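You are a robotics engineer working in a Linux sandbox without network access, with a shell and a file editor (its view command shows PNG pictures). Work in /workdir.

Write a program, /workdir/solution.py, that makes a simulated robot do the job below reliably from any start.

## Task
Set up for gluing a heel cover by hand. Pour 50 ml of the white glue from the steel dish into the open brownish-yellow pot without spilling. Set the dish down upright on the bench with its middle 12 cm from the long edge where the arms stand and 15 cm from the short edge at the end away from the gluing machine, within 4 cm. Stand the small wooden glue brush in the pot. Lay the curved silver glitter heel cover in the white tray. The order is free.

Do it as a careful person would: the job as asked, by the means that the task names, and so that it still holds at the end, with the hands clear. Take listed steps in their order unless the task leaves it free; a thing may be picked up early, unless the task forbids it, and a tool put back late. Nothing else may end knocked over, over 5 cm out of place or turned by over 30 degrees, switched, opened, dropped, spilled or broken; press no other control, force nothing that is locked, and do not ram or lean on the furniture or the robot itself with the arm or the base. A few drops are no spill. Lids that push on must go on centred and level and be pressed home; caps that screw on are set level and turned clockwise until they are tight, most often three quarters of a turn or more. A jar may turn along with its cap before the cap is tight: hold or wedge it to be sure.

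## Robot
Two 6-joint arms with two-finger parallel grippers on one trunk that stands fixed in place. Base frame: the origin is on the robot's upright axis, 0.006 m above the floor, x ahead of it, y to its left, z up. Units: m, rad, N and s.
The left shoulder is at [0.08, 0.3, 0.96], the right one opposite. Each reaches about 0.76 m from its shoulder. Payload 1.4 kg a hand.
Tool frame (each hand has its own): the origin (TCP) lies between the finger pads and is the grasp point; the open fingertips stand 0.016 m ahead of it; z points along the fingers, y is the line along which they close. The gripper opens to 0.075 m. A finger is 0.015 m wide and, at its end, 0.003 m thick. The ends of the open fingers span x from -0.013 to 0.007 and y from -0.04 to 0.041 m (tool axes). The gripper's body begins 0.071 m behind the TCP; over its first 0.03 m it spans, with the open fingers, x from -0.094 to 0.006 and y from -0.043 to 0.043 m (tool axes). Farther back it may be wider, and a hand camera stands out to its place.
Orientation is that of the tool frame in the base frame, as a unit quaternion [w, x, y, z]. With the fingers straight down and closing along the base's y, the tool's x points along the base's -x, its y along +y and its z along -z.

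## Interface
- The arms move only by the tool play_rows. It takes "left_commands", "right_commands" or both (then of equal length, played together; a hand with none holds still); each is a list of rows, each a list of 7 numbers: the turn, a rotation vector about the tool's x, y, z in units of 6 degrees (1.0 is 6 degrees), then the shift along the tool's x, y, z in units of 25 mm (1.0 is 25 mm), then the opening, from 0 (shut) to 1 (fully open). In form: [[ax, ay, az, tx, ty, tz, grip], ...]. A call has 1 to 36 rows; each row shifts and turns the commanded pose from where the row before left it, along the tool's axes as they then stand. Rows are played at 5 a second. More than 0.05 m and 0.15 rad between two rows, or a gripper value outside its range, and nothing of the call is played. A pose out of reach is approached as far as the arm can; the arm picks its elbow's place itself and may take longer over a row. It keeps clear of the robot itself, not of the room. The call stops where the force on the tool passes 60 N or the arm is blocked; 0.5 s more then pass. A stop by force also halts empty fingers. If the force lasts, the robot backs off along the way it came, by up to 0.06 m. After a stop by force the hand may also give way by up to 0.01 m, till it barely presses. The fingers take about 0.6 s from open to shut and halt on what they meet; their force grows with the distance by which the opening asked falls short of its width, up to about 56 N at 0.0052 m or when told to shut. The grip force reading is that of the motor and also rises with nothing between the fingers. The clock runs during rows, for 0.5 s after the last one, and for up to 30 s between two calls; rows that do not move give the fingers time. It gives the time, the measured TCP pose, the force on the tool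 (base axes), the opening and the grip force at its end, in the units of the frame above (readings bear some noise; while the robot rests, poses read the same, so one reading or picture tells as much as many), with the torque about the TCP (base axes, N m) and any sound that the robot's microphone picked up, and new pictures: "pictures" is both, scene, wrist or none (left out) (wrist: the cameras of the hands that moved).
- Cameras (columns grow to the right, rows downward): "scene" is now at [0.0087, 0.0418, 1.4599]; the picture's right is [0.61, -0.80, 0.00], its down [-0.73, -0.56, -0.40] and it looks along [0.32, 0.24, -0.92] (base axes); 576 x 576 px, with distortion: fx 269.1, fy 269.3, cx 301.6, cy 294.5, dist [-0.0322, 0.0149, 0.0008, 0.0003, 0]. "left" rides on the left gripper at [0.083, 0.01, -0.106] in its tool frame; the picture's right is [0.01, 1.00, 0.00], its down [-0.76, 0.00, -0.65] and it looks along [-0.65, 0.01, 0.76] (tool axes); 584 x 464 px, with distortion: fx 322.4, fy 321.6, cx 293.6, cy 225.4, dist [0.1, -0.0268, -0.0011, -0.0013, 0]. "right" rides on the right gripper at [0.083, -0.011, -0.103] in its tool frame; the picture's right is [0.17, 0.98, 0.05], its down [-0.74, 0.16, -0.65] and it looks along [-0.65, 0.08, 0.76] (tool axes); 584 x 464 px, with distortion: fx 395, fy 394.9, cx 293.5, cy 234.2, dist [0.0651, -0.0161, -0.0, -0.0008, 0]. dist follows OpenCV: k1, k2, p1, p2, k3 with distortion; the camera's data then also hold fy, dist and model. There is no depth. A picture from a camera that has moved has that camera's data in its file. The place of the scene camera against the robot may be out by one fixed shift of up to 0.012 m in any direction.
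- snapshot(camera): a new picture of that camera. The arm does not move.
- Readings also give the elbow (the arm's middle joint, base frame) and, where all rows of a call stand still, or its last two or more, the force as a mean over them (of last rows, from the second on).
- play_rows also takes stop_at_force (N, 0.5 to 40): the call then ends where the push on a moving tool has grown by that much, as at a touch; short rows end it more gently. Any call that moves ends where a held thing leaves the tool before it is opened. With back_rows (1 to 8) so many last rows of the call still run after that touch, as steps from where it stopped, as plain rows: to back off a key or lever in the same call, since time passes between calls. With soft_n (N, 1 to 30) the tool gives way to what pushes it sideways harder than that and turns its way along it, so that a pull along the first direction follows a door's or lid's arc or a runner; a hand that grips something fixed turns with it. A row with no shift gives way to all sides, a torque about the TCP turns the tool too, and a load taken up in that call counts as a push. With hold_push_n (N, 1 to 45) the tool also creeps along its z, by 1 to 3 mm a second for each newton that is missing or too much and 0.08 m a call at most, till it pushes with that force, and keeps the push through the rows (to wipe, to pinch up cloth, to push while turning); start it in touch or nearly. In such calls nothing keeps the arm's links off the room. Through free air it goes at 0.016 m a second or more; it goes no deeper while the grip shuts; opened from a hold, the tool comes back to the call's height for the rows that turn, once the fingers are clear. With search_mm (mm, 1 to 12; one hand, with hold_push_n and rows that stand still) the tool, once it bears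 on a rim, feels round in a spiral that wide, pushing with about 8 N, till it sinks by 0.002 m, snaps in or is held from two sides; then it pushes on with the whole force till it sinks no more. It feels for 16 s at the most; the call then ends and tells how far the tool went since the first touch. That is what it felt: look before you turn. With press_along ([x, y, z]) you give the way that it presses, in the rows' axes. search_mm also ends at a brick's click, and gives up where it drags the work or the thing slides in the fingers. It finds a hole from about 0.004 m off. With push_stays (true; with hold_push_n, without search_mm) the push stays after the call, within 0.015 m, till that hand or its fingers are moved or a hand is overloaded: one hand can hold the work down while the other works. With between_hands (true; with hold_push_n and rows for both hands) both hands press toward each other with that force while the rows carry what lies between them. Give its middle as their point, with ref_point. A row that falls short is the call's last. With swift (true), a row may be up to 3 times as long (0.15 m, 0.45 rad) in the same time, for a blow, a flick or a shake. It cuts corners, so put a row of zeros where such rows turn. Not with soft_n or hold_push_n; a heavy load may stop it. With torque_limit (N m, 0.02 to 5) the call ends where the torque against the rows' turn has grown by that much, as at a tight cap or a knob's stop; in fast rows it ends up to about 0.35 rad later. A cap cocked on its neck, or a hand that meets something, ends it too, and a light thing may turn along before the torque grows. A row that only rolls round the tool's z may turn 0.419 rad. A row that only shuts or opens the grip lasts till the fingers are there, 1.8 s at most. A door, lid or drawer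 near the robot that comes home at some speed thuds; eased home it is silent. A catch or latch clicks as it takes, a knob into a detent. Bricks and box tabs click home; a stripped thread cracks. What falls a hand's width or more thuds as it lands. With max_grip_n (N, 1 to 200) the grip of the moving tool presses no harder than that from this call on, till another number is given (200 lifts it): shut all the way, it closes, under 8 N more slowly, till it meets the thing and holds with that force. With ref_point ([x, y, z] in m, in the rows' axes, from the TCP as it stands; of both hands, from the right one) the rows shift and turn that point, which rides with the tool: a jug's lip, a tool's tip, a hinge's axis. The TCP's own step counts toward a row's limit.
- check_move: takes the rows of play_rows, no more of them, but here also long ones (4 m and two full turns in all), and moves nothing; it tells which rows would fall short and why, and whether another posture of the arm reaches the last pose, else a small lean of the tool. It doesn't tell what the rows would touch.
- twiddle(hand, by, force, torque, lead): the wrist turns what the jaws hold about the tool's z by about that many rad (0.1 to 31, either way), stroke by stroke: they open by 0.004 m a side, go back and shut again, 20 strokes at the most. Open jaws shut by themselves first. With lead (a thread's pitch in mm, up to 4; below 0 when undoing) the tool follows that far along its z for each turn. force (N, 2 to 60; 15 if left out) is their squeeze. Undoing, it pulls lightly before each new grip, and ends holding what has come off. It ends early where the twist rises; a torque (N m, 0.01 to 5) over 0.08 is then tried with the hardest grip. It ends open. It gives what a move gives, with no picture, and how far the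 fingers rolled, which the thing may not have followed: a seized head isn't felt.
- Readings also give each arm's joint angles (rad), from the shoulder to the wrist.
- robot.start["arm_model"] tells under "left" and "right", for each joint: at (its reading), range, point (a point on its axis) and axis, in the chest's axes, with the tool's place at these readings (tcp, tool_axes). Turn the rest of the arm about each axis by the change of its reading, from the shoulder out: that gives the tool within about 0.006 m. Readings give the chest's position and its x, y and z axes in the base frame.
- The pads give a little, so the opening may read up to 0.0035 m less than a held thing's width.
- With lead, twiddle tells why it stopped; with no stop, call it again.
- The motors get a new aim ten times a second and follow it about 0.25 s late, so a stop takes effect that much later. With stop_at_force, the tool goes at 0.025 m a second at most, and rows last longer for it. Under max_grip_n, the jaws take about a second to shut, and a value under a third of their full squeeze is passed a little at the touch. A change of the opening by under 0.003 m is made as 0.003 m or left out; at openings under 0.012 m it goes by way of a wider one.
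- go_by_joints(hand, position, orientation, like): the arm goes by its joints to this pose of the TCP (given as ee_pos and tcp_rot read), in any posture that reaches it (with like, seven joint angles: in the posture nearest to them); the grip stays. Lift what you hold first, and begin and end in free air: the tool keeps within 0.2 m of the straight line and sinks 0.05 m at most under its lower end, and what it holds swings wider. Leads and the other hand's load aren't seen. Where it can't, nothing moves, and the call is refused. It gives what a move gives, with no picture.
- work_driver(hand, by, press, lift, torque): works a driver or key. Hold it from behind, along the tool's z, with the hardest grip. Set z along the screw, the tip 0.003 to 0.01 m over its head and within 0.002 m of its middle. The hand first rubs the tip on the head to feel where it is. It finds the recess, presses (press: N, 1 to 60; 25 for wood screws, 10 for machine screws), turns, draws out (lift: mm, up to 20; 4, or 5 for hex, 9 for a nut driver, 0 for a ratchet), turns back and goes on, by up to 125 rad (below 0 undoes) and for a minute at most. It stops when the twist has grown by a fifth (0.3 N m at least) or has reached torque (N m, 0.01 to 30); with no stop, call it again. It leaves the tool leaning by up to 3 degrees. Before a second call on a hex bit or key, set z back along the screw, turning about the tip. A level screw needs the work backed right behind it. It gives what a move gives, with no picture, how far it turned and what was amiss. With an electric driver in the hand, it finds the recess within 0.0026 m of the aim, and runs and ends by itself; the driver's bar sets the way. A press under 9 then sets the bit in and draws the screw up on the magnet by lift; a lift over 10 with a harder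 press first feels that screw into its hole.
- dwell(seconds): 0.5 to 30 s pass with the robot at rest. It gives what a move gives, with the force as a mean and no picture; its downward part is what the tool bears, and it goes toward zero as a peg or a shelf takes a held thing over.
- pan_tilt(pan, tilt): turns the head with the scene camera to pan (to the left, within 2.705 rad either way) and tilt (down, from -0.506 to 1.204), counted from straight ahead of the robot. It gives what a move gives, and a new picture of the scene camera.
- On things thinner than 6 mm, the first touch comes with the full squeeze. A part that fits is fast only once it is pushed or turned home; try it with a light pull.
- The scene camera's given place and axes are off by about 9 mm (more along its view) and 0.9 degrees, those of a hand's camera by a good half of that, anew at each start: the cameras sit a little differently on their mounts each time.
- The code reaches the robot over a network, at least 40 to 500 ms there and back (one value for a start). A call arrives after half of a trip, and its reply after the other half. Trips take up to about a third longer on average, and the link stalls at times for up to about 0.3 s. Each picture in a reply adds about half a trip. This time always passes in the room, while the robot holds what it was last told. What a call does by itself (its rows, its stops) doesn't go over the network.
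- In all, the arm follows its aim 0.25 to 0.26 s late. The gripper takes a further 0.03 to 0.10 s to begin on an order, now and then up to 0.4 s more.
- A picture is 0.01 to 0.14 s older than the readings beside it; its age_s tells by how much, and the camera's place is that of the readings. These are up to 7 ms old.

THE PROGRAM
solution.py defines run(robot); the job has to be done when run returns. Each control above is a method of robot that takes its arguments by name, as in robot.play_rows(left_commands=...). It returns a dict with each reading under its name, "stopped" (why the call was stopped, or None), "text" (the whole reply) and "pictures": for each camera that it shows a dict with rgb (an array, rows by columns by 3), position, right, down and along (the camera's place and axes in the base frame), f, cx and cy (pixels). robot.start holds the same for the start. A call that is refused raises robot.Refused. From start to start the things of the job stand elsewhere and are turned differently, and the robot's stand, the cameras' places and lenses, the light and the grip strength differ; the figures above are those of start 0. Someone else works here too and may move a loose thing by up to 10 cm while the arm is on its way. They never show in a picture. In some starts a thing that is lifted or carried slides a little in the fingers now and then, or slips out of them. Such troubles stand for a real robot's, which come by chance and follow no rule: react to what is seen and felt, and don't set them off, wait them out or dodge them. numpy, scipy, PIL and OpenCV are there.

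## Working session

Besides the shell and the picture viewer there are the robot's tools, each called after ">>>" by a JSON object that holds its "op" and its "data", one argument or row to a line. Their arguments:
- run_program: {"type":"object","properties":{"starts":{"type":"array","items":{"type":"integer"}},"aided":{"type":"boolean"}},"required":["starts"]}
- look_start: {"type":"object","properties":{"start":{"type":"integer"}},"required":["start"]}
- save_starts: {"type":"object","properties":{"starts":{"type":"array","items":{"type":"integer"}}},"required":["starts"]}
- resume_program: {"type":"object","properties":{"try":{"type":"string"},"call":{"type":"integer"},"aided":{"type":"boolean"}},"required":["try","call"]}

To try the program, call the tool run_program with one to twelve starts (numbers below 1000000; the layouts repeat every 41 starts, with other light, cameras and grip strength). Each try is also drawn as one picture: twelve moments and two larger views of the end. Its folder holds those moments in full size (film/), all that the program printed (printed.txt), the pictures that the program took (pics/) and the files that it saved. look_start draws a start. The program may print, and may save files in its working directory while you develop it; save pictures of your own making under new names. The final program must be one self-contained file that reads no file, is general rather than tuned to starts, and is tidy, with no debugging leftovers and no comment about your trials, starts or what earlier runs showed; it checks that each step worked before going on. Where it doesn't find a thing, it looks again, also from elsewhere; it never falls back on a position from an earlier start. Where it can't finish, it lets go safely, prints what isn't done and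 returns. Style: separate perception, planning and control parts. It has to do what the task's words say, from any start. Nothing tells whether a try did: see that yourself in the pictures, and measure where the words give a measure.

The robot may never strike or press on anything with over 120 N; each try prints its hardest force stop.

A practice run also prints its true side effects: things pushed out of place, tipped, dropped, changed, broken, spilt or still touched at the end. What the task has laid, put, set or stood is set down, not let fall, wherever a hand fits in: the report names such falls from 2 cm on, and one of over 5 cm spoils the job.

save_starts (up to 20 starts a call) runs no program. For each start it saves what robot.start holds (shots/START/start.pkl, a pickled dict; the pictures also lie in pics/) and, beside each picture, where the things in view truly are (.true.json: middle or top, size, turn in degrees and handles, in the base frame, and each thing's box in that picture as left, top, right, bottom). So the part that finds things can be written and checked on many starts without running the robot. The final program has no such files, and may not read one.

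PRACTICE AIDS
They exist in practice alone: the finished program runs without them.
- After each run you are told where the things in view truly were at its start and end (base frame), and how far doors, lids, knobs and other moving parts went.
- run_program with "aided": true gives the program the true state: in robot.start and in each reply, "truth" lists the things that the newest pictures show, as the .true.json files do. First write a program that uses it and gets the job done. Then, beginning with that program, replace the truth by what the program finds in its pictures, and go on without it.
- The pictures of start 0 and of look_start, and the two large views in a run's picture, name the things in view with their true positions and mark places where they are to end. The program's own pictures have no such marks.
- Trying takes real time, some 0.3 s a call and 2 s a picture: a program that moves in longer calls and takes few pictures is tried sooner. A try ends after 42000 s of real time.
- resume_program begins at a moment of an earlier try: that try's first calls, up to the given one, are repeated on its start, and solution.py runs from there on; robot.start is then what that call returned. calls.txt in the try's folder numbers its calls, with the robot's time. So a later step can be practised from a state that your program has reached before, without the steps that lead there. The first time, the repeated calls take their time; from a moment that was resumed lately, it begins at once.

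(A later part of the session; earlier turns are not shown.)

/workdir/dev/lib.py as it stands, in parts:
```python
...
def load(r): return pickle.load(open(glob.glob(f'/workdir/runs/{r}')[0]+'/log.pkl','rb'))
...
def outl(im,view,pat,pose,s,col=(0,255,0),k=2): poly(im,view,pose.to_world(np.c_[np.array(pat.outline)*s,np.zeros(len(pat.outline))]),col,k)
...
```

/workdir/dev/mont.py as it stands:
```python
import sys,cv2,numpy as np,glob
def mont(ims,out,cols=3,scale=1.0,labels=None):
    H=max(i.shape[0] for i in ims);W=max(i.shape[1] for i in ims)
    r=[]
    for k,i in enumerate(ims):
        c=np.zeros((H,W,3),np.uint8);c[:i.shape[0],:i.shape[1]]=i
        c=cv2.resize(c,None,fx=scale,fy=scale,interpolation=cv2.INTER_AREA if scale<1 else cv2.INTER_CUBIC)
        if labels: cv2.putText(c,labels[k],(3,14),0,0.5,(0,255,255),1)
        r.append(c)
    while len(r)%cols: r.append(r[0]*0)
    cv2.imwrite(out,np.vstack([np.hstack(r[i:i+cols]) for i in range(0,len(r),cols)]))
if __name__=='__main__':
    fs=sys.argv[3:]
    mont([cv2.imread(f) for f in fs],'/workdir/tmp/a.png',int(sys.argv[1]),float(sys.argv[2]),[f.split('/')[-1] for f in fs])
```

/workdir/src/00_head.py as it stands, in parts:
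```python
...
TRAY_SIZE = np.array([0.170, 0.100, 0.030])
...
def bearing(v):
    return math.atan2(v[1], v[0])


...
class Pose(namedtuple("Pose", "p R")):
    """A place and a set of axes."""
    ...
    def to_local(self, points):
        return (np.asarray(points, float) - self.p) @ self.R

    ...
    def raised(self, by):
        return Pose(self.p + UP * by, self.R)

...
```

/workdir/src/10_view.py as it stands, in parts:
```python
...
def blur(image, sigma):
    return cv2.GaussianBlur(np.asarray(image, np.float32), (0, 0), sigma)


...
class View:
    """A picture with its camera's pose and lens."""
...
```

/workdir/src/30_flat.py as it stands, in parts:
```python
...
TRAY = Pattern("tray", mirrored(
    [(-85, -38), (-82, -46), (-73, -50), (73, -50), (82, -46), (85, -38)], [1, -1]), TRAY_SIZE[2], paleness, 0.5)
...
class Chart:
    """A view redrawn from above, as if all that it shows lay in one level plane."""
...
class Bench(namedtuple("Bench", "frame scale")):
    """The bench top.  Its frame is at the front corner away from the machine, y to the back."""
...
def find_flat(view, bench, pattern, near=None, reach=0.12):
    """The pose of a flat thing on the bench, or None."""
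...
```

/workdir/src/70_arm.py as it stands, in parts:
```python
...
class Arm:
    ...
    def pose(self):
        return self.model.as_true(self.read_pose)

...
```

```bash
cd /workdir && cat src/80_scene.py src/90_job.py
```

```text
# =============================================================================
# The job
# =============================================================================
THINGS = (DISH, POT, COVER, BRUSH, TRAY)
HEAD_TURNS = [(-0.2, 1.0), (-0.55, 0.9), (0.2, 1.1)]     # pan and tilt
# How large each thing is, and from how far a hand's camera looks at it.
LOOKS = {DISH: (0.06, 0.21), POT: (0.065, 0.24), COVER: (0.08, 0.27), BRUSH: (0.065, 0.25), TRAY: (0.09, 0.34)}


class Workplace:
    """Keeps what is known of the bench and its things, and looks to keep it true."""

    def __init__(self, robot):
        self.link = Link(robot)
        self.hand, self.other = Arm(self.link, "right"), Arm(self.link, "left")
        self.bench = None
        self.places = {}                    # a Vessel or a Pose for each thing that is on the bench
        self.head_shift = np.zeros(3)       # brings the head camera into line with the hand's

    def room(self, arm, *without):
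        still = self.other if arm is self.hand else self.hand
        return Room(self.bench, {t: place for t, place in self.places.items() if t not in without}, still.balls)

    def rest(self, arm):
        if arm.goal.gap(plan_rest(arm.model))[0] > 0.03:
            arm.travel(self.room(arm), plan_rest(arm.model))

    def head_view(self, pan, tilt):
        view = View(self.link.call("pan_tilt", pan=pan, tilt=tilt)["pictures"]["scene"])
        view.hide(box_corners(TRUNK))
        view.hide_balls(np.vstack([self.hand.balls, self.other.balls]))
        view.pose = view.pose.shifted(self.head_shift)
        return view

    def find(self, view, thing, anywhere=False):
        """Where a view shows a thing, or None."""
        known = None if anywhere else self.places.get(thing)
        if isinstance(thing, Pattern):
            found = find_flat(view, self.bench, thing, known and known.p)
            return found and found.pose
        close = known and (VesselFinder(view).find_filled if thing is DISH else VesselFinder(view).find)(known)
        return close if close and close.support > 0.65 else find_vessel(view, self.bench, thing, known and known.p)

    def note(self, view, thing, place):
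        """Keep a place; a vessel stands upright, and on the bench if its size tells its distance badly."""
        if isinstance(place, Vessel):
            place = place.but(axis=UP)
            if np.linalg.norm(place.centre - view.pose.p) > 0.45:
                place.centre = view.at_height(place.centre, self.bench.z + place.height)
        self.places[thing] = place

    def sight(self, arm, thing):
        """Look for a thing from where a hand is, and return the view if it is there.

        A vessel also serves as a plumb line for the arm.
        """
        view = arm.look()
        place = self.find(view, thing)
        if place is None:
            return None
        if isinstance(place, Vessel):
            if angle_between(place.axis, UP) > radians(12):
                return None
            place = place.carried(view.pose.inverse())
            arm.model.learn_upright(arm.pose, view.pose.R @ place.axis)
            view.pose = arm.model.camera(arm.pose)
            place = place.carried(view.pose)
        self.note(view, thing, place)
        return view

    def face(self, arm, target, radius, distance):
        arm.grip = FULL_OPENING
        arm.travel(self.room(arm), plan_look(arm.model, self.room(arm), target, radius, distance))

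    def inspect(self, arm, thing, distance=None):
        """Measure a thing's place with an empty hand's camera, and return the view."""
        radius, usual = LOOKS[thing]
        for _ in range(3):
            if thing not in self.places:
                self.survey([thing])
            expected = self.places[thing].p
            self.face(arm, expected, radius, distance or usual)
            view = self.sight(arm, thing)
            if view and apart(expected, self.places[thing].p) < 0.15 * (distance or usual):
                return view
            if view is None:
                self.face(arm, expected, radius + 0.06, 0.42)
                if not self.sight(arm, thing):
                    self.survey([thing])
        raise Trouble(f"the {thing.name} can't be made out from close by")

    def survey(self, things):
        """Find things with the head camera, or else with the hands' cameras along the bench."""
        self.rest(self.other)
        self.rest(self.hand)
        missing = list(things)
        for view in self.overviews():
            for thing in list(missing):
                place = self.find(view, thing, anywhere=True)
                if place is not None:
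                    self.note(view, thing, place)
                    missing.remove(thing)
            if not missing:
                return
        raise Trouble(f"the {missing[0].name} is not to be found")

    def overviews(self):
        for pan, tilt in HEAD_TURNS:
            view = self.head_view(pan, tilt)
            self.bench = self.bench or find_bench(view)
            if self.bench:
                yield view
        if self.bench is None:
            raise Trouble("the bench is not to be found")
        for arm, along in ((self.other, (-0.75, -0.9)), (self.hand, (-0.5, -0.25))):
            for x in along:
                self.face(arm, self.bench.frame.to_world([x, 0.11, 0]), 0.12, 0.42)
                yield arm.look()
            self.rest(arm)

    def calibrate(self):
        """Measure the workplace's size, and the head camera's error, by two looks at the dish."""
        hand, rough, sights = self.hand, self.places[DISH], []
        for distance in (0.42, 0.21):
            view = self.inspect(hand, DISH, distance)
            sights.append((hand.read_pose, self.places[DISH].centre - view.pose.p))
        far, near = (hand.model.camera(hand.model.as_true(pose)).p for pose, _ in sights)
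        apparent = sights[0][1] - sights[1][1]
        size = np.clip((near - far) @ apparent / (apparent @ apparent), 0.94, 1.06)
        scale = self.bench.scale * (1 + size) / 2
        dish = self.places.pop(DISH).rescaled(scale, near)
        shift = dish.foot - rough.foot
        self.head_shift = shift if np.linalg.norm(shift) < 0.05 else shift * UP
        self.bench = Bench(self.bench.frame.shifted(self.head_shift), scale)
        self.places = {thing: place.shifted(self.head_shift) for thing, place in self.places.items()}
        self.places.update({DISH: dish, POT: self.places[POT].but(scale=scale)})

    def home_in(self, arm, thing, goal, *stages):
        """Near a goal at a thing by stages, looking at each, and return the goal as corrected."""
        for stage in stages:
            for _ in range(4):
                arm.follow(stage(goal))
                arm.settle(0.003)
                before = self.places[thing]
                if not self.sight(arm, thing) or apart(before.p, self.places[thing].p) > 0.02:
                    raise Moved(f"the {thing.name} is not where it was")
                now = self.places[thing]
                goal = now @ before.inverse() @ goal if isinstance(now, Pose) else goal.shifted(now.p - before.p)
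                if goal.gap(arm.pose)[1] > 0.35:
                    raise Moved(f"the {thing.name} has turned")
                if np.linalg.norm(now.p - before.p) < 0.005:
                    break
        return goal

    def watch_pot(self):
        """Have the other hand look into the pot, and bring that arm into line with what is known."""
        other, known = self.other, self.places[POT]
        other.grip = FULL_OPENING
        other.travel(self.room(other), plan_watch(other.model, self.room(other), known))
        view = self.sight(other, POT)
        if not view or apart(known.p, self.places[POT].p) > 0.025:
            raise Moved("the pot is not where it was")
        other.model.offset = other.model.offset + known.p - self.places[POT].p
        self.places[POT] = known

    def check_pot(self, *hulls):
        """A view from the watching hand, in which the pot has to stand where it stood."""
        view, known = self.other.look(), self.places[POT]
        view.hide_balls(self.hand.balls)
        clear = copy.copy(view)
        clear.hidden = view.hidden.copy()
        for hull in hulls:
            clear.hide(hull)
        if VesselFinder(clear).displacement(known) > 0.007:
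            raise Moved("the pot is not where it was")
        return view


class Step:
    """A part of the job that can be tried again."""

    words = ""

    def __init__(self, work):
        self.work, self.arm, self.done = work, work.hand, False

    def withdraw(self, *without):
        """Take the empty hand up, clear of the things."""
        arm = self.arm
        rise = self.work.bench.z + 0.12 - arm.goal.p[2]
        if rise > 0.01:
            arm.follow(lifted(arm.model, self.work.room(arm, *without), arm.goal, rise) or arm.goal.raised(0.03))


class LayCover(Step):
    words = "laying the heel cover in the tray"

    def do(self):
        work = self.work
        options = [(plan.cost + 0.3 * (arm is work.other), arm) for arm in (work.hand, work.other)
                   for plan in [self.plan(arm)] if plan]
        arm = self.arm = cheapest(options)[1] if options else work.hand
        if arm is work.other:
            work.inspect(work.hand, POT)
            work.rest(work.hand)
            work.watch_pot()
        else:
            work.rest(work.other)
        work.inspect(arm, TRAY)
        work.inspect(arm, COVER)
        plan = self.pick_up()
        self.lay_down(plan)
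        work.inspect(arm, TRAY)

    def plan(self, arm):
        return plan_cover(arm.model, self.work.room(arm), self.work.places[COVER], self.work.places[TRAY])

    def holds(self):
        return self.arm.opening > 0.0012

    def pick_up(self):
        work, arm = self.work, self.arm
        for _ in range(3):
            plan = self.plan(arm)
            if plan is None:
                raise Trouble("no way to take the cover to the tray")
            arm.grip = FOLD_OPENING
            arm.travel(work.room(arm), plan.grasp.raised(0.045))
            grasp = work.home_in(arm, COVER, plan.grasp, lambda pose: pose.raised(0.025))
            arm.touch_down(grasp, 0.02)
            arm.press_evenly(FOLD_PRESS)
            arm.set_grip(0.0, step=0.01)
            arm.follow(grasp.raised(0.02), lifted(arm.model, work.room(arm), plan.grasp, FOLD_LIFT), speed=0.08)
            if self.holds():
                return plan
            work.inspect(arm, COVER)
        raise Trouble("the cover slides away under the fingers")

    def lay_down(self, plan):
        work, arm = self.work, self.arm
        _, release = plan_laying(arm.model, work.room(arm), work.places[TRAY], plan.flip, plan.pitch)
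        above = lifted(arm.model, work.room(arm), release, FOLD_LIFT)
        arm.travel(work.room(arm), above, FOLD_LOAD)
        arm.look()
        arm.follow(release.toward(above, 0.7))
        arm.settle()
        arm.look()
        arm.touch_down(release, 0.012)
        arm.look()
        arm.set_grip(FOLD_OPENING + 0.004, step=0.022)
        arm.follow(above, speed=0.08)


class DishStep(Step):
    """What the steps with the dish have in common."""

    in_hand = None

    def room(self):
        return self.work.room(self.arm, DISH)

    def pick_up(self, grasp):
        work, arm = self.work, self.arm
        arm.grip = WALL_OPENING
        arm.travel(work.room(arm), backed_off(grasp, 0.07))
        grasp = work.home_in(arm, DISH, grasp, lambda pose: backed_off(pose, 0.055), lambda pose: backed_off(pose, 0.03))
        arm.follow(grasp, speed=0.04)
        arm.settle(0.0015)
        arm.set_grip(0.0, step=0.007)
        self.in_hand = work.places[DISH].carried(arm.pose.inverse())
        arm.follow(grasp.raised(0.03), speed=0.04)
        self.measure_hold()

    def measure_hold(self):
        """See how the dish sits in the fingers."""
        arm = self.arm
        dish = VesselFinder(arm.look()).find(self.in_hand.carried(arm.pose), 0.02, UP)
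        if dish is None:
            raise Trouble("the dish is not in the hand")
        self.in_hand = dish.carried(arm.pose.inverse())

    def carry(self, end):
        path = level_carry(self.arm.model, self.room(), self.in_hand, self.arm.goal, end)
        self.arm.trim = np.zeros(3)
        self.arm.follow(path[0], path[1:], end, speed=0.07, spin=0.35)

    def set_down(self, spot):
        work, arm = self.work, self.arm
        plan = plan_set_down(arm.model, self.room(), self.in_hand, arm.goal, spot)
        if plan is None:
            raise Trouble("no way to set the dish down")
        self.carry(plan[1].raised(0.03))
        arm.look()
        arm.touch_down(plan[1], 0.02)
        work.places[DISH], self.in_hand = self.in_hand.carried(arm.pose).but(axis=UP), None
        arm.set_grip(WALL_OPENING, step=0.01)
        arm.trim = np.zeros(3)
        arm.follow(backed_off(plan[1], 0.04), speed=0.05)
        self.withdraw()


class PourGlue(DishStep):
    words = "pouring 50 ml of glue into the pot"

    def do(self):
        work, arm = self.work, self.arm
        work.rest(work.other)
        work.inspect(arm, POT)
        work.inspect(arm, DISH)
        work.watch_pot()
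        dish, pot = work.places[DISH], work.places[POT]
        total = dish.content()
        eye = work.other.model.camera(work.other.pose).p
        most = tilt_keeping(dish, total - POUR_ML - 5)
        plan = plan_dish(arm.model, self.room(), dish, pot, most, eye)
        if plan is None:
            raise Trouble("no way to pour from the dish")
        self.pick_up(plan.grasp)
        pour = plan_pour(arm.model, self.room(), self.in_hand, pot, most, eye) or plan.pour
        self.carry(pour_pose(self.in_hand, pour, pot, 0.0).raised(0.015))
        arm.settle()
        self.measure_hold()
        work.check_pot(self.in_hand.carried(arm.pose).hull(0.006))
        tilt = 0.0
        for ml in (-18, 15, 30, 40, 50):
            tilts = np.linspace(tilt, tilt_keeping(dish, total - ml), 8)
            tilt = tilts[-1]
            arm.follow([pour_pose(self.in_hand, pour, pot, t) for t in tilts[1:]], speed=0.04,
                       spin=0.15 if ml < 0 else 0.06, wait=0 if ml < 0 else 1.5)
            if ml < 0:
                arm.settle()
            arm.look()
            work.check_pot(self.in_hand.carried(arm.pose).hull(0.006))
        arm.follow([pour_pose(self.in_hand, pour, pot, t) for t in np.linspace(tilt, 0, 10)[1:]], spin=0.3, wait=1.5)
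        arm.look()
        work.other.look()
        self.set_down(work.bench.goal)
        work.other.look()
        work.rest(work.other)
        work.inspect(arm, DISH)
        work.inspect(arm, POT)


class StandBrush(Step):
    words = "standing the brush in the pot"

    def do(self):
        work, arm = self.work, self.arm
        work.rest(work.other)
        for _ in range(3):
            work.inspect(arm, BRUSH)
            room = work.room(arm, BRUSH)
            plan = plan_brush(arm.model, room, work.places[BRUSH], work.places[POT])
            if plan is None:
                raise Trouble("no way to take the brush to the pot")
            in_hand = self.pick_up(plan.grasp)
            if plan.stopover is None:
                return self.stand(in_hand)
            self.lay_down(in_hand, plan.stopover)
        raise Trouble("no hold on the brush that lets it be stood up")

    def pick_up(self, planned):
        work, arm = self.work, self.arm
        arm.grip = BRUSH_OPENING
        arm.travel(work.room(arm), planned.raised(0.04))
        grasp = work.home_in(arm, BRUSH, planned, lambda pose: pose.raised(0.025))
        arm.touch_down(grasp, 0.012)
        arm.set_grip(0.0, step=0.013)
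        if not 0.003 < arm.opening < 0.014:
            raise Trouble("the fingers missed the brush")
        in_hand = arm.pose.inverse() @ work.places.pop(BRUSH)
        arm.follow(lifted(arm.model, work.room(arm), planned, BRUSH_LIFT), speed=0.08)
        return in_hand

    def lay_down(self, in_hand, release):
        work, arm = self.work, self.arm
        arm.travel(work.room(arm), release.raised(0.04), brush_load(in_hand, work.bench.scale))
        arm.touch_down(release, 0.016)
        work.places[BRUSH] = arm.pose @ in_hand
        arm.set_grip(BRUSH_OPENING, step=0.013)
        self.withdraw(BRUSH)

    def stand(self, in_hand):
        work, arm = self.work, self.arm
        work.watch_pot()
        pot = work.places[POT]
        plan = plan_standing(arm.model, work.room(arm), pot, in_hand)
        if plan is None:
            raise Trouble("no way to stand the brush up")
        release = plan[1]
        arm.travel(work.room(arm), release.raised(pot.height + 0.025), brush_load(in_hand, pot.scale))
        arm.follow(release.raised(pot.height + 0.008))
        arm.settle()
        work.check_pot()
        arm.look()
        arm.touch_down(release, 0.004)
        work.check_pot()
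        arm.set_grip(BRUSH_OPENING, step=0.009)
        arm.follow(release.shifted(UP * 0.025 - release.R[:, 2] * 0.04), speed=0.06)
        work.other.look()
        work.rest(work.other)
        work.inspect(arm, POT)


def run(robot):
    work = Workplace(robot)
    work.survey(THINGS)
    work.calibrate()
    for step in (LayCover(work), PourGlue(work), StandBrush(work)):
        step.do()
    work.rest(work.other)
    work.rest(work.hand)
```

```bash
cd /workdir && cat dev/build.sh dev/shim.py dev/trace.py dev/lib.py dev/show.py dev/ed.py dev/t_plan.py dev/t_park.py; ls runs shots | head -80
```

```text
#!/bin/bash
cd /workdir; cat src/[0-9]*.py > solution.py
for f in "$@"; do cat dev/$f >> solution.py; done
python -m py_compile solution.py && wc -l solution.py

# ---- dev shim ----
import pickle, time, traceback
np.set_printoptions(precision=4, suppress=True, linewidth=170)
class Proxy:
    def __init__(s, robot):
        s._r = robot; s.start = robot.start; s.Refused = robot.Refused; s.log = [('start', dict(robot.start))]; s.T = {}; s.tag = ''
        s.last = dict(robot.start); s.note(robot.start); s.t0 = time.time(); s.extra = {}
    def note(s, o):
        for x in o.get('truth') or []: s.T[x['name']] = x
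    def __getattr__(s, name):
        f = getattr(s._r, name)
        def g(**k):
            t = time.time(); o = f(**k); d = dict(o); s.note(o)
            if 'left_ee_pos' in o: s.last = {a: b for a, b in o.items() if a not in ('pictures', 'truth', 'text')}
            d.update(last=s.last, args=k, control=name, wall=(t - s.t0, time.time() - t),
                     stack='/'.join(f.name for f in traceback.extract_stack()[-7:-1]))
            for a, b in s.extra.items(): d[a] = b()
            s.log.append((s.tag, d)); return o
        return g
    def save(s): pickle.dump(s.log, open('log.pkl', 'wb')); print('wall', round(time.time() - s.t0), 'clock', s.last['clock'], 'calls', len(s.log))

# ---- dev trace ----
def mm(v): return (np.asarray(v) * 1000).round(1)
TRUE = {'dish': 'steel glue dish', 'pot': 'yellow glue pot', 'heel cover': 'long glitter heel cover', 'brush': 'glue brush', 'tray': 'white work tray'}
G = {}
def say(*a): print(f"[{len(G['r'].log)-1:3d} {G['r'].last['clock']:6.1f}]", *a)
def hook(cls, name, after=None, before=None):
    f = getattr(cls, name) if isinstance(cls, type) else globals()[name]
    def g(*a, **k):
        if before: before(*a, **k)
        t = time.process_time()
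        try: o = f(*a, **k)
        except Trouble as e:
            if not getattr(e, 'said', 0): e.said = 1; say('!!', name, type(e).__name__, e)
            raise
        G['dt'] = time.process_time() - t
        if after:
            try: after(o, *a, **k)
            except Exception as e: print('hook', name, repr(e))
        return o
    if isinstance(cls, type): setattr(cls, name, g)
    else: globals()[name] = g
def vs(v): return f"sup {getattr(v,'support',0):.2f}" + (f" lev {v.level*1000:.1f} ml {v.content():.1f} shore {getattr(v,'shore',0):.2f}" if v.level else '')
def a_note(o, w, view, thing, place):
    p = w.places[thing]; t = G['r'].T.get(TRUE[thing.name]); c = p.p - UP * (p.height / 2 if isinstance(p, Vessel) else .015 if thing is TRAY else 0)
    say('note', thing.name, c.round(3), 'd', round(np.linalg.norm(view.pose.p - p.p), 2), vs(p) if isinstance(p, Vessel) else f"yaw {np.degrees(bearing(p.R[:,0])):.0f} {G.get('flat')}", 'err', t and mm(c - t['centre']))
def a_flat(o, *a, **k): G['flat'] = o and f'size {o.size:.3f} score {o.score:.2f}'
def st(tag):
    def f(o, h, *a, **k): say(tag, o, h.side, 'lag', mm(h.pose.p - h.goal.p), 'z', mm(h.pose.p[2] - G['w'].bench.z), 'Fz', h.reading('ft_force')[2], 'M', round(h.pose.R[:, 0] @ h.reading('moment'), 2), 'g', mm(h.opening), h.reading('finger_force'))
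    return f
def plain(x): return dict(x.__dict__, shape=x.shape.name) if isinstance(x, Vessel) else tuple(x) if x is not None else None
def a_view(v, *a, **k):
    w = G['w']; s = G.get('step')
    G['r'].log[-1][1].update(pose=tuple(v.pose), hidden=np.packbits(v.hidden > 0), bench=w.bench and (tuple(w.bench.frame), w.bench.scale), places={t.name: plain(p) for t, p in w.places.items()},
        tools={h.side: tuple(h.pose) for h in (w.hand, w.other)}, balls=w.hand.balls, in_hand=plain(getattr(s, 'in_hand', None)), T=dict(G['r'].T))
def b_do(s): G['step'] = s; G['r'].tag = type(s).__name__; say('=====', s.words)
hook(Workplace, '__init__', before=lambda w, r: G.update(w=w)); hook(Workplace, 'note', a_note); hook(None, 'find_flat', a_flat)
hook(Workplace, 'calibrate', lambda o, w: say('scale', round(w.bench.scale, 4), 'true', G['r'].T and round(G['r'].T['bench back strip']['size'][0] / 1.32, 4), 'head', mm(w.head_shift), 'cam', mm(w.hand.camera_shifts).tolist(), 'goal', w.bench.goal))
hook(Workplace, 'sight', lambda o, w, arm, t: o or say('not seen', t.name))
hook(Workplace, 'watch_pot', lambda o, w: say('watch offset', mm(w.other.model.offset), 'cam', mm(w.other.camera_shifts).tolist()))
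hook(Workplace, 'home_in'); hook(Workplace, 'check_pot'); hook(Arm, 'play'); hook(Arm, 'follow')
hook(ArmModel, 'learn_upright', lambda o, m, *a: print('     droop', np.degrees(m.droop).round(1)))
hook(VesselFinder, 'displacement', lambda o, *a: say('pot displaced', mm(o)))
hook(Arm, 'look', a_view); hook(Workplace, 'head_view', a_view)
for n in ('touch_down', 'press_evenly', 'set_grip'): hook(Arm, n, st(n))
hook(DishStep, 'measure_hold', lambda o, s, *a: say('hold', mm(s.in_hand.centre), 'axis', s.arm.pose.R @ s.in_hand.axis, vs(s.in_hand)))
for n in ('plan_cover', 'plan_brush', 'plan_dish'): hook(None, n, lambda o, *a, n=n: say(n, o and (round(float(o.cost), 2), round(np.degrees(angle_between(o.grasp.R[:, 2], -UP))), bool(getattr(o, 'stopover', 0))), f"{G['dt']:.1f}s"))
def subclasses(c): return [x for s in c.__subclasses__() for x in [s] + subclasses(s)]
for c in subclasses(Step):
    if 'do' in c.__dict__: hook(c, 'do', before=b_do)
job = run
def extra(w): pass
def run(robot):
    r = G['r'] = Proxy(robot)
    try: job(r); r.tag = 'extra'; extra(G['w'])
    except Exception: traceback.print_exc(file=__import__('sys').stdout)
    finally: r.save()
import glob,pickle,json,sys,time
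import numpy as np
np.set_printoptions(precision=4, suppress=True, linewidth=170)
for f in sorted(glob.glob('/workdir/src/[0-9]*.py')): exec(compile(open(f).read(),f,'exec'))
from mont import mont
def toolpose(o,h):
    l=o.get('last',o); q=l[h+'_tcp_rot']
    return Pose(np.array(l[h+'_ee_pos']),Rotation.from_quat([*q[1:],q[0]]).as_matrix())
def truth(s): return {t['name']:t for t in json.load(open(f'/workdir/shots/{s%41}/pics/000_scene.true.json'))['things']}
def load(r): return pickle.load(open(glob.glob(f'/workdir/runs/{r}')[0]+'/log.pkl','rb'))
def draw(view,vs,up=None,k=2,crop=None):
    im=cv2.resize(view.rgb[...,::-1],None,fx=k,fy=k,interpolation=cv2.INTER_CUBIC); P=[]
    for v in vs:
        if v is None: continue
        e=v.edges(view.pose.p); px,n=v.trace(view,e,up); P.append(px)
        for p,kk in zip(px[::2],e[::2,0]): cv2.circle(im,tuple(((p+.5)*k-.5).round().astype(int)),1,[(0,255,0),(255,0,0),(0,0,255)][int(kk)],-1)
    if crop and P:
        P=np.vstack(P); c=(P.min(0)+P.max(0))/2*k; w=int(np.ptp(P,axis=0).max()*k*1.2); im=cv2.resize(cv2.getRectSubPix(im,(w,w),tuple(map(float,c.round()))),(crop,crop),interpolation=cv2.INTER_AREA)
    elif crop: im=cv2.resize(im,(crop,crop),interpolation=cv2.INTER_AREA)
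    return im
def true_bench(s):
    b=truth(s)['bench back strip']; u=-heading(radians(b['yaw']))
    return Bench(Pose(np.array(b['top'])+u*b['size'][0]*(.5+.05/1.32)-np.cross(UP,u)*(b['size'][1]/2+.017),np.c_[u,np.cross(UP,u),UP]),b['size'][0]/1.32)
def poly(im,view,P,col,k=2):
    cv2.polylines(im,[((view.project(P)+.5)*k-.5).round().astype(np.int32)],False,col,1)
def outl(im,view,pat,pose,s,col=(0,255,0),k=2): poly(im,view,pose.to_world(np.c_[np.array(pat.outline)*s,np.zeros(len(pat.outline))]),col,k)
def true_places(s,T=None):
    T=T or truth(s); b=true_bench(s); P={}
    for sh,nm in ((DISH,'steel glue dish'),(POT,'yellow glue pot')): P[sh]=Vessel(sh,b.scale,np.r_[T[nm]['centre'][:2],b.z+sh.height*b.scale],level=.022 if sh is DISH else None)
    for pat,nm in ((BRUSH,'glue brush'),(TRAY,'white work tray')): P[pat]=Pose(np.r_[T[nm]['centre'][:2],b.z+pat.height*b.scale],turn_z(radians(T[nm]['yaw'])))
    c=T['long glitter heel cover']; oc=np.array(c['own_corners']); P[COVER]=Pose(np.r_[c['centre'][:2],b.z+.001],turn_z(bearing(oc[2]-oc[1])))
    return b,P
import sys,pickle,re
from mont import mont
L=pickle.load(open(sys.argv[1]+'/log.pkl','rb'))
ims=[];lab=[]
for i,(t,o) in enumerate(L):
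    for c,p in (o.get('pictures') or {}).items():
        s=f'{i}:{t}:{c}'
        if re.search(sys.argv[2],s): ims.append(p['rgb'][...,::-1]);lab.append(s)
print(lab)
mont(ims,sys.argv[5] if len(sys.argv)>5 else '/workdir/tmp/a.png',int(sys.argv[3]),float(sys.argv[4]),lab)

def sub(path, old, new, count=1):
    path='/workdir/'+path; s=open(path).read(); assert old in s,(path,old); open(path,'w').write(s.replace(old,new,count))
def between(path, a, b, new):
    path='/workdir/'+path; s=open(path).read(); i=s.index(a); j=s.index(b,i) if b else len(s); open(path,'w').write(s[:i]+new+s[j:])
from lib import *
from t_park import Fake
from multiprocessing import Pool
what=sys.argv[1]; seed=int(sys.argv[2]) if len(sys.argv)>2 else None
deg=lambda a:int(round(np.degrees(a)))
def one(s):
    r=Fake(pickle.load(open(f'../shots/{s}/start.pkl','rb'))); link=Link(r); h=Arm(link,'right').model; l=Arm(link,'left').model
    b,P=true_places(s); t0=time.process_time(); k=None
    if seed:
        rng=np.random.default_rng(seed*100+s)
        k={'cover':[COVER,TRAY],'brush':[BRUSH,POT],'dish':[DISH,POT]}[what][rng.integers(2)]
        rad={DISH:.055,POT:.04,BRUSH:.05,TRAY:.08,COVER:.05}
        for _ in range(200):
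            d=heading(rng.uniform(0,7))*rng.uniform(.05,.1); q=P[k].p+d; y=b.frame.to_local(q)[1]
            if .05<y<.21 and all(apart(q,P[n].p)>rad[k]+rad[n]+.005 for n in P if n!=k): P[k]=P[k].shifted(d); break
    rest={m:m.balls(plan_rest(m),.075) for m in (h,l)}
    lean=lambda p:deg(angle_between(p.R[:,2],-UP))
    if what=='cover':
        out=[]
        for m,o in ((l,h),(h,l)):
            room=Room(b,P,rest[o]); p=plan_cover(m,room,P[COVER],P[TRAY])
            if p: c,t=plan_laying(m,room,P[TRAY],p.flip,p.pitch); lk=plan_look(m,room,P[TRAY].p,.09,.34)
            out.append(p and f'{p.cost:.2f} pitch {deg(p.pitch)} {deg(math.asin(-t.R[2,0]))} lean {deg(math.asin(t.R[2,1]))} look {lean(lk)}')
        if not any(out): out='NONE',P[TRAY].p,P[COVER].p
    else:
        w=plan_watch(l,Room(b,P,rest[h]),P[POT]); lb=l.balls(w,.075); eye=l.camera(w).p
        if what=='brush':
            P[DISH]=P[DISH].but(centre=b.goal+UP*P[DISH].height); br=P.pop(BRUSH)
            p=plan_brush(h,Room(b,P,lb),br,P[POT]); out=p and f'{p.cost:.2f} {lean(p.grasp)} {"STOP" if p.stopover else ""}' or 'NONE'
        else:
            d=P.pop(DISH); room=Room(b,P,lb); p=plan_dish(h,room,d,P[POT],radians(58),eye)
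            out=f"eye {np.linalg.norm(eye-P[POT].p):.2f} {90-deg(angle_between(eye-P[POT].p,UP))} {deg(bearing(eye-P[POT].p))} goal {apart(b.goal,h.kinematics.base):.2f} "
            if p:
                ih=d.carried(p.grasp.inverse()); c,dn=plan_set_down(h,room,ih,p.grasp,b.goal)
                out+=f"cost {p.cost:.2f} lean {lean(p.grasp)} side {deg(bearing(p.grasp.p-d.p))} pour {p.pour.cost:.2f} {deg(p.pour.bearing)} aside {deg(angle_between(p.pour.lip,ih.p-WALL_POINT))} off {apart(ih.carried(dn).p,b.goal):.2f}"
            else: out+='NONE'
    return f'{s} {k and k.name or ""} {out} {time.process_time()-t0:.1f}s'
with Pool(2) as p: print('\n'.join(p.map(one,range(40))))
from lib import *
class Fake:
    Refused=KeyError
    def __init__(s,st): s.start=st; s.st=dict(st); s.n=0
    def play_rows(s,**k):
        for h in ('left','right'):
            if h+'_commands' in k:
                P=toolpose(s.st,h)
                for r in k[h+'_commands']:
                    r=np.array(r); assert np.linalg.norm(r[:3])*ROW_TURN<.15 and np.linalg.norm(r[3:6])*ROW_SHIFT<.05,r
                    P=P@Pose(r[3:6]*ROW_SHIFT,turn(r[:3]*ROW_TURN)); s.n+=1
                s.st[h+'_ee_pos']=P.p; s.st[h+'_tcp_rot']=np.roll(Rotation.from_matrix(P.R).as_quat(),1)
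        return dict(s.st,stopped=None,text='')
if __name__=='__main__':
  for s in range(40):
    r=Fake(pickle.load(open(f'../shots/{s}/start.pkl','rb'))); link=Link(r); h=Arm(link,'right'); l=Arm(link,'left'); w=Workplace(link,h,l); t0=time.time()
    try:
        w.rest(l); w.rest(h); n=r.n; T=truth(s); w.bench=b=true_bench(s)
        for sh,nm in ((DISH,'steel glue dish'),(POT,'yellow glue pot')): w.places[sh]=Vessel(sh,b.scale,T[nm]['centre']+UP*sh.height/2)
        out=[]
        for nm,d in [('steel glue dish',.42),('steel glue dish',.21),('white work tray',.36),('long glitter heel cover',.26),('yellow glue pot',.27),('glue brush',.25)]:
            p=plan_look(h.model,w.room(),np.array(T[nm]['centre']),d,.06); h.travel(w.room(),p); out.append(round(np.degrees(angle_between(-UP,p.R[:,2]))))
        print(s,n,r.n,out,round(time.time()-t0,2))
    except Trouble as e: print(s,e)
runs:
003_start28
004_start28
005_start0
005_start21
005_start9
006_start28
007_start1
007_start26
008_start2
008_start5
009_start0
009_start22
009_start6
010_start22
011_start22
012_start22

shots:
0
1
10
11
12
13
14
15
16
17
18
19
2
20
21
22
23
24
25
26
27
28
29
3
30
31
32
33
34
35
36
37
38
39
4
5
6
7
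8
9
```

```bash
cd /workdir && ls runs/009_start0 && cat runs/009_start0/printed.txt | tail -70 && cd dev && python show.py ../runs/009_start0 'Pour' 4 0.6
```

```text
calls.txt
film
film.png
log.pkl
pics
printed.txt
solution.py
[  3    7.1] note dish [ 0.598 -0.225  0.788] d 0.89 sup 0.98 lev 25.0 ml 71.9 shore 0.52 err [-12.6   7.6   6.1]
[  3    7.1] note pot [ 0.528 -0.078  0.811] d 0.79 sup 1.00 err [-14.2   6.5   6.6]
[  3    7.1] note heel cover [ 0.399 -0.008  0.768] d 0.79 yaw -110 size 1.017 score 0.83 err [-1.2  3.6  7.1]
[  3    7.1] note brush [ 0.462 -0.177  0.772] d 0.84 yaw -57 size 1.001 score 0.66 err [-10.    8.1   6.2]
[  3    7.1] note tray [0.295 0.133 0.783] d 0.74 yaw 16 size 1.000 score 0.71 err [-5.6  6.6  6.8]
     droop [-2.4 -2.7  0. ]
[  5   15.7] note dish [ 0.603 -0.222  0.792] d 0.42 sup 0.98 lev 25.5 ml 69.4 shore 0.67 err [-7.8 10.9 10.2]
     droop [-1.8 -2.7  0. ]
[  7   19.1] note dish [ 0.609 -0.226  0.79 ] d 0.22 sup 1.00 lev 24.9 ml 72.5 shore 0.82 err [-1.9  7.3  7.8]
[  7   19.1] scale 1.034 true 1.0227 head [11.7 -0.2 -0.8] cam [[1.8, -0.1, 3.4], [1.8, -0.1, 3.4]] goal [ 0.7108 -0.2702  0.7663]
[  7   19.1] ===== laying the heel cover in the tray
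[  7   19.1] plan_cover (0.21, 0, False) 0.0s
[  7   19.1] plan_cover (0.26, 10, False) 0.0s
[  9   24.0] note tray [0.291 0.145 0.782] d 0.33 yaw 17 size 1.011 score 0.79 err [-10.3  19.1   6.3]
[ 11   28.1] note heel cover [ 0.405 -0.003  0.767] d 0.27 yaw -107 size 0.997 score 0.79 err [5.1 8.6 6.3]
[ 11   28.1] plan_cover (0.2, 0, False) 0.0s
[ 15   34.6] note heel cover [ 0.406 -0.005  0.767] d 0.17 yaw -108 size 0.987 score 0.80 err [6.3 6.8 6.3]
[ 19   41.5] touch_down True right lag [1.5 2.  2.3] z 14.1 Fz 3.5 M 0.17 g 60.0 0.1
[ 24   48.7] press_evenly None right lag [ 1.6  4.  26. ] z 11.8 Fz 11.0 M 0.03 g 60.0 0.1
[ 31   58.6] set_grip None right lag [ 3.1  5.9 26.2] z 12.0 Fz 12.1 M 0.13 g 2.4 55.9
[ 42   78.3] touch_down True right lag [-0.6  1.9  2.4] z 26.2 Fz 3.1 M -0.06 g 2.4 55.7
[ 47   83.9] set_grip None right lag [0.3 2.3 2.4] z 26.2 Fz 2.9 M -0.08 g 64.2 0.1
[ 50   88.5] note tray [0.276 0.141 0.782] d 0.33 yaw 18 size 1.010 score 0.83 err [-11.4  19.    6.3]
[ 50   88.5] ===== pouring 50 ml of glue into the pot
     droop [-0.6 -1.1  0. ]
[ 52   92.1] note pot [ 0.542 -0.072  0.815] d 0.24 sup 0.85 err [-0.2 11.7 10.9]
     droop [-2.4 -3.9  0. ]
[ 54   98.6] note dish [ 0.608 -0.232  0.781] d 0.22 sup 0.91 lev 25.3 ml 72.9 shore 0.75 err [-3.3  1.  -1.1]
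     droop [ 0.4 -1.2  0. ]
[ 56  103.4] note pot [ 0.539 -0.079  0.806] d 0.36 sup 0.92 err [-2.8  4.8  1.7]
[ 56  103.4] watch offset [2.6 6.9 9.2] cam []
[ 56  103.4] plan_dish (1.26, 17, False) 0.9s
     droop [-2.4 -2.7  0. ]
[ 60  109.9] note dish [ 0.61  -0.228  0.785] d 0.19 sup 0.98 lev 24.7 ml 76.4 shore 0.54 err [-1.4  4.9  3. ]
     droop [-2.4 -2.7  0. ]
[ 63  113.9] note dish [ 0.61  -0.228  0.785] d 0.2 sup 0.98 lev 24.7 ml 76.2 shore 0.54 err [-1.5  4.9  3.3]
     droop [-2.3 -2.9  0. ]
[ 65  116.8] note dish [ 0.61  -0.228  0.785] d 0.18 sup 0.95 lev 24.7 ml 76.5 shore 0.46 err [-1.2  4.9  2.9]
[ 71  126.4] set_grip None right lag [1.4 1.  0.9] z 39.3 Fz 1.2 M 0.03 g 4.5 55.6
[ 73  128.3] hold [-5.3 47.2 13.8] axis [ 0.0352 -0.0099  0.9993] sup 0.94 lev 24.5 ml 77.5 shore 0.35
[ 78  139.4] hold [-5.4 47.2 14. ] axis [0.0245 0.0185 0.9995] sup 0.91 lev 24.8 ml 75.4 shore 0.38
[ 79  139.4] pot displaced 10.8
[ 79  139.4] !! check_pot Moved the pot is not where it was
Traceback (most recent call last):
  File "solution.py", line 1911, in run
    try: job(r); r.tag = 'extra'; extra(G['w'])
         ~~~^^^
  File "solution.py", line 1833, in run
    step.do()
    ~~~~~~~^^
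  File "solution.py", line 1868, in g
    try: o = f(*a, **k)
             ~^^^^^^^^^
  File "solution.py", line 1746, in do
    work.check_pot(self.in_hand.carried(arm.pose).hull(0.006))
    ~~~~~~~~~~~~~~^^^^^^^^^^^^^^^^^^^^^^^^^^^^^^^^^^^^^^^^^^^^
  File "solution.py", line 1868, in g
    try: o = f(*a, **k)
             ~^^^^^^^^^
  File "solution.py", line 1598, in check_pot
    raise Moved("the pot is not where it was")
<run_path>.Moved: the pot is not where it was
wall 234 clock 139.4 calls 80
['52:PourGlue:right', '54:PourGlue:right', '56:PourGlue:left', '60:PourGlue:right', '63:PourGlue:right', '65:PourGlue:right', '73:PourGlue:right', '78:PourGlue:right', '79:PourGlue:left']
```

View /workdir/tmp/a.png

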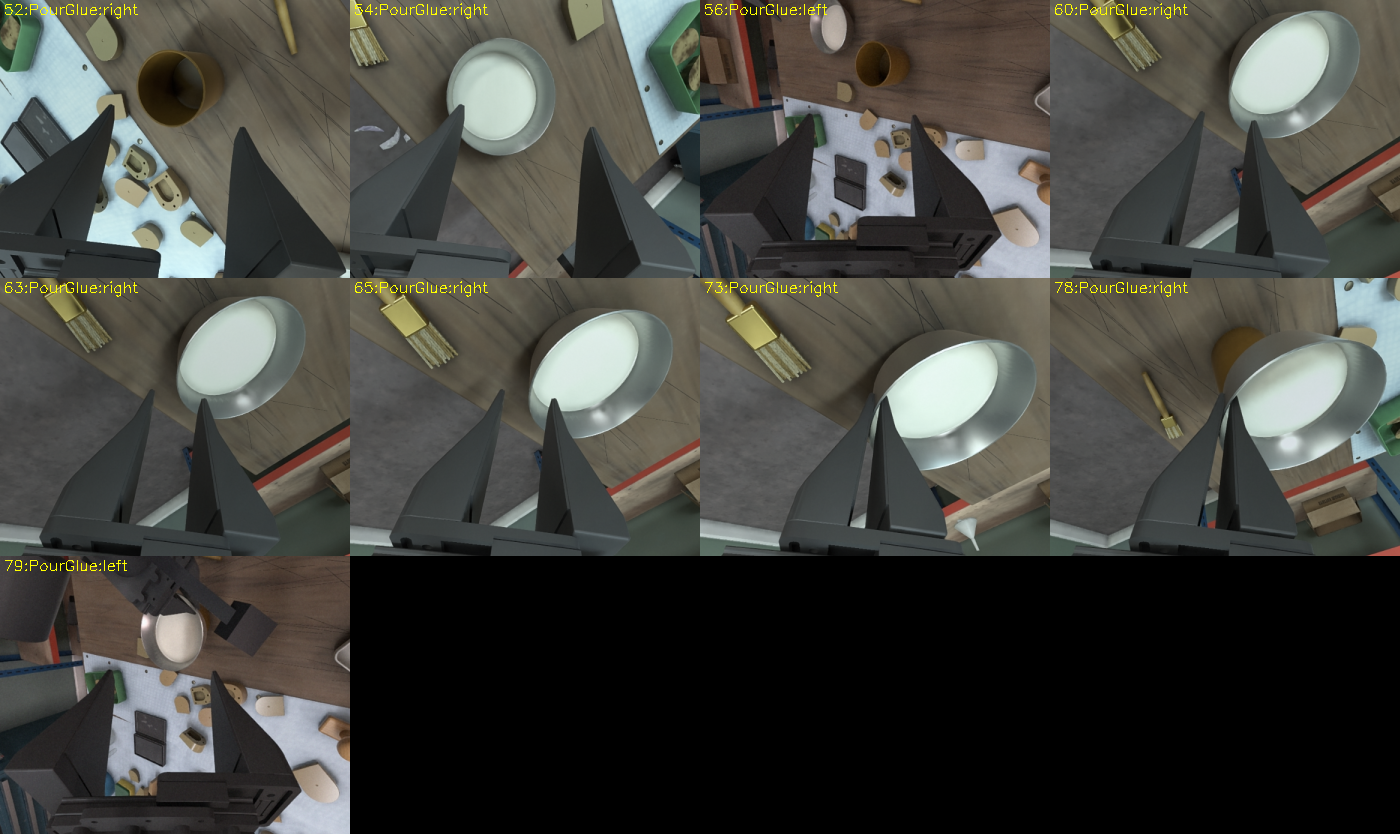

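```bash
cd /workdir/dev && cat > t_x.py <<'E'
from lib import *
ims=[];lab=[]
for r in ('009_start0','009_start6','009_start22'):
    L=load(r); idx=[i for i,(t,o) in enumerate(L) if t=='LayCover' and o.get('pictures')][-4:]
    for i in idx:
        o=L[i][1]; c,p=next(iter(o['pictures'].items())); v=View(p); v.pose=Pose(*o['pose']); im=cv2.resize(v.rgb[...,::-1],None,fx=1,fy=1)
        tray=Pose(*o['places']['tray']); outl(im,v,TRAY,tray,o['bench'][1],k=1)
        ims.append(im); lab.append(f'{r} {i} {c}')
mont(ims,'/workdir/tmp/a.png',4,.65,lab)
E
python t_x.py
```

```text
(no output)
```

View /workdir/tmp/a.png

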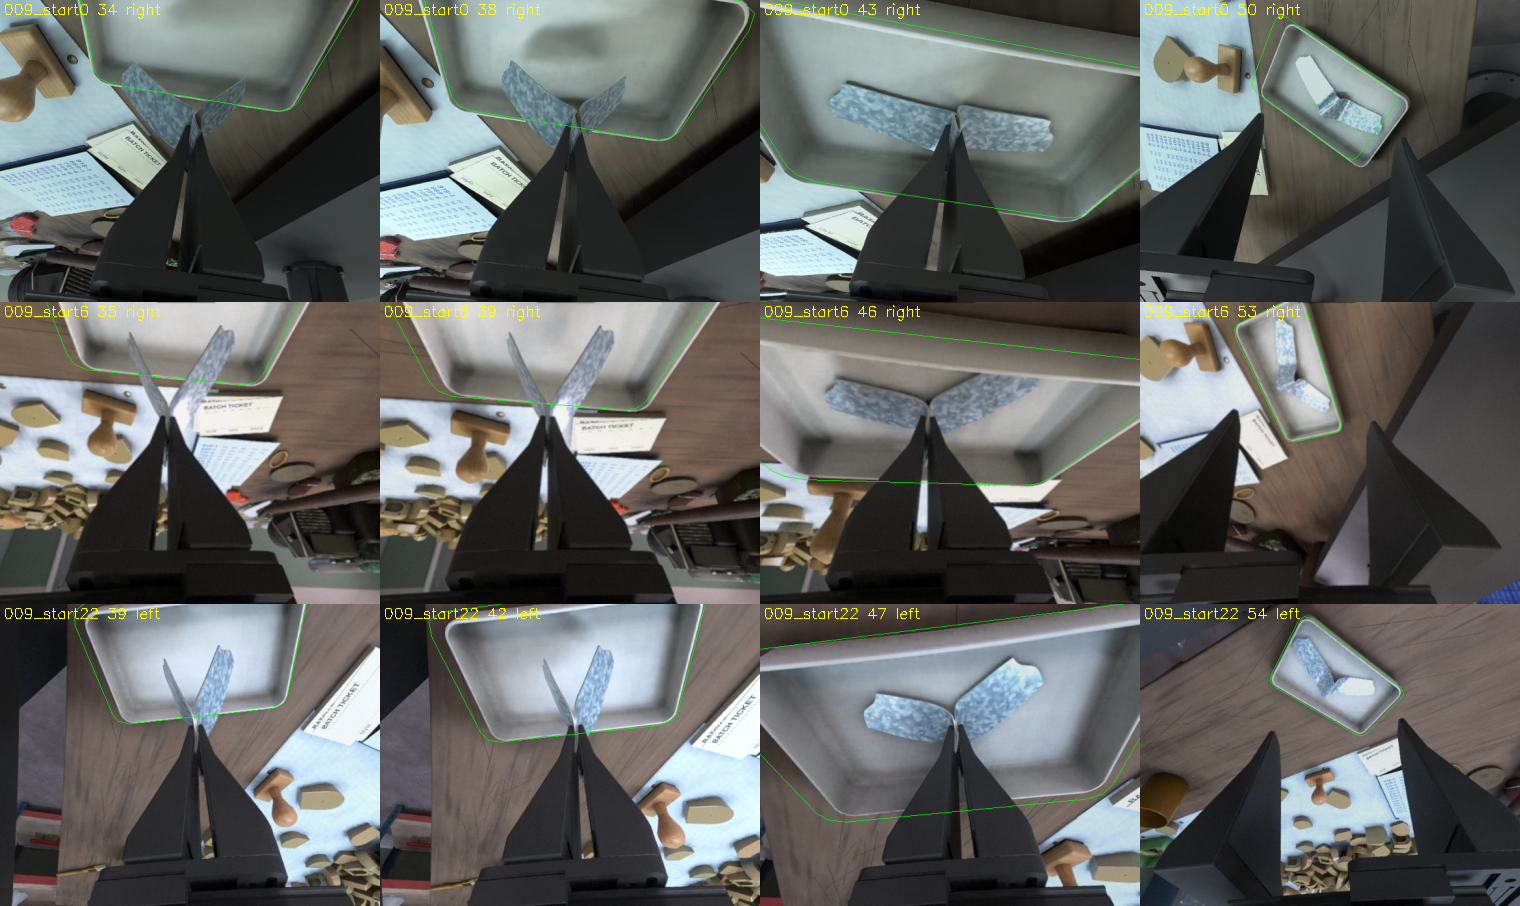

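```bash
cd /workdir/dev && cat > t_x.py <<'E'
from lib import *
ims=[];lab=[]
def tray_content(view, tray, scale):
    chart = Chart(view, tray.raised((0.003 - TRAY_SIZE[2]) * scale), (-0.068 * scale, 0.068 * scale), (-0.033 * scale, 0.033 * scale), 0.0015)
    tone = blur(chart.tone, 1.0); tone -= np.median(tone[chart.shown], axis=0)
    blue = tone[..., 2] - tone[..., 1]
    return chart, blue, tone[...,0]
for r in ('009_start0','009_start6','009_start22'):
    L=load(r); al=[i for i,(t,o) in enumerate(L) if t=='LayCover' and o.get('pictures')]
    first=[i for i in al if 'inspect' in L[i][1]['stack']]
    idx=[first[-3]]+al[-4:]
    for i in idx:
        o=L[i][1]; c,p=next(iter(o['pictures'].items())); v=View(p); v.pose=Pose(*o['pose']); v.hidden=np.unpackbits(o['hidden']).reshape(v.hidden.shape)*255
        b=Bench(Pose(*o['bench'][0]),o['bench'][1]); tray=Pose(*o['places']['tray'])
        f=find_flat(v,b,TRAY._replace(least=0),tray.p)
        print(r,i,f.score.round(2),f.size.round(3),(tray.to_local(f.pose.p)*1000).round(1),np.degrees(bearing(tray.R.T@f.pose.R[:,0])).round(1))
        if i in (idx[0],idx[-1]):
            ch,blue,light=tray_content(v,f.pose,b.scale)
            print('   blue',np.percentile(blue,[50,80,90,95,99]).round(3),'light',np.percentile(light,[1,10,90,99]).round(2))
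            ims+= [cv2.resize(np.dstack([np.clip(128+blue*600,0,255).astype(np.uint8)]*3),None,fx=4,fy=4)]; lab.append(f'{r} {i}')
mont(ims,'/workdir/tmp/a.png',2,1,lab)
E
OMP_NUM_THREADS=1 python t_x.py
```

```text
009_start0 9 0.79 1.011 [-12.2  16.7   0.3] -178.9
   blue [0.001 0.006 0.009 0.011 0.013] light [-0.14 -0.07  0.04  0.05]
009_start0 34 0.4 0.971 [140.7  46.7   0. ] -55.7
009_start0 38 0.36 0.978 [140.   42.5   0. ] -55.8
009_start0 43 0.34 1.005 [11.4 36.4  0. ] 90.6
009_start0 50 0.83 1.011 [-15.7   0.6   0. ] -179.7
   blue [-0.002  0.093  0.138  0.17   0.23 ] light [-0.67 -0.22  0.16  0.17]
009_start6 9 0.84 0.995 [-6.5  2.9 -0.1] -1.8
   blue [0.001 0.005 0.006 0.008 0.01 ] light [-0.21 -0.1   0.04  0.05]
009_start6 35 0.56 0.992 [ 7.4 -1.3  0. ] 179.3
009_start6 39 0.59 0.986 [ 7.5 -0.9  0. ] -0.7
009_start6 46 0.33 0.995 [ 4.9 -3.2  0. ] -4.5
009_start6 53 0.84 0.994 [-0.2  1.   0. ] -179.9
   blue [-0.002  0.131  0.166  0.182  0.2  ] light [-0.84 -0.26  0.12  0.17]
009_start22 14 0.84 0.979 [-0.2  2.3  0.5] -1.8
   blue [0.001 0.01  0.017 0.025 0.036] light [-0.2  -0.1   0.04  0.04]
009_start22 39 0.77 0.963 [ 3.1 -2.9  0. ] 0.1
009_start22 42 0.79 0.955 [ 3.7 -2.4  0. ] -0.4
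009_start22 47 0.44 0.987 [10.3 -1.5  0. ] 178.8
009_start22 54 0.84 0.978 [-1.2  0.4  0. ] 0.2
   blue [-0.002  0.154  0.191  0.206  0.226] light [-0.64 -0.23  0.17  0.18]
```

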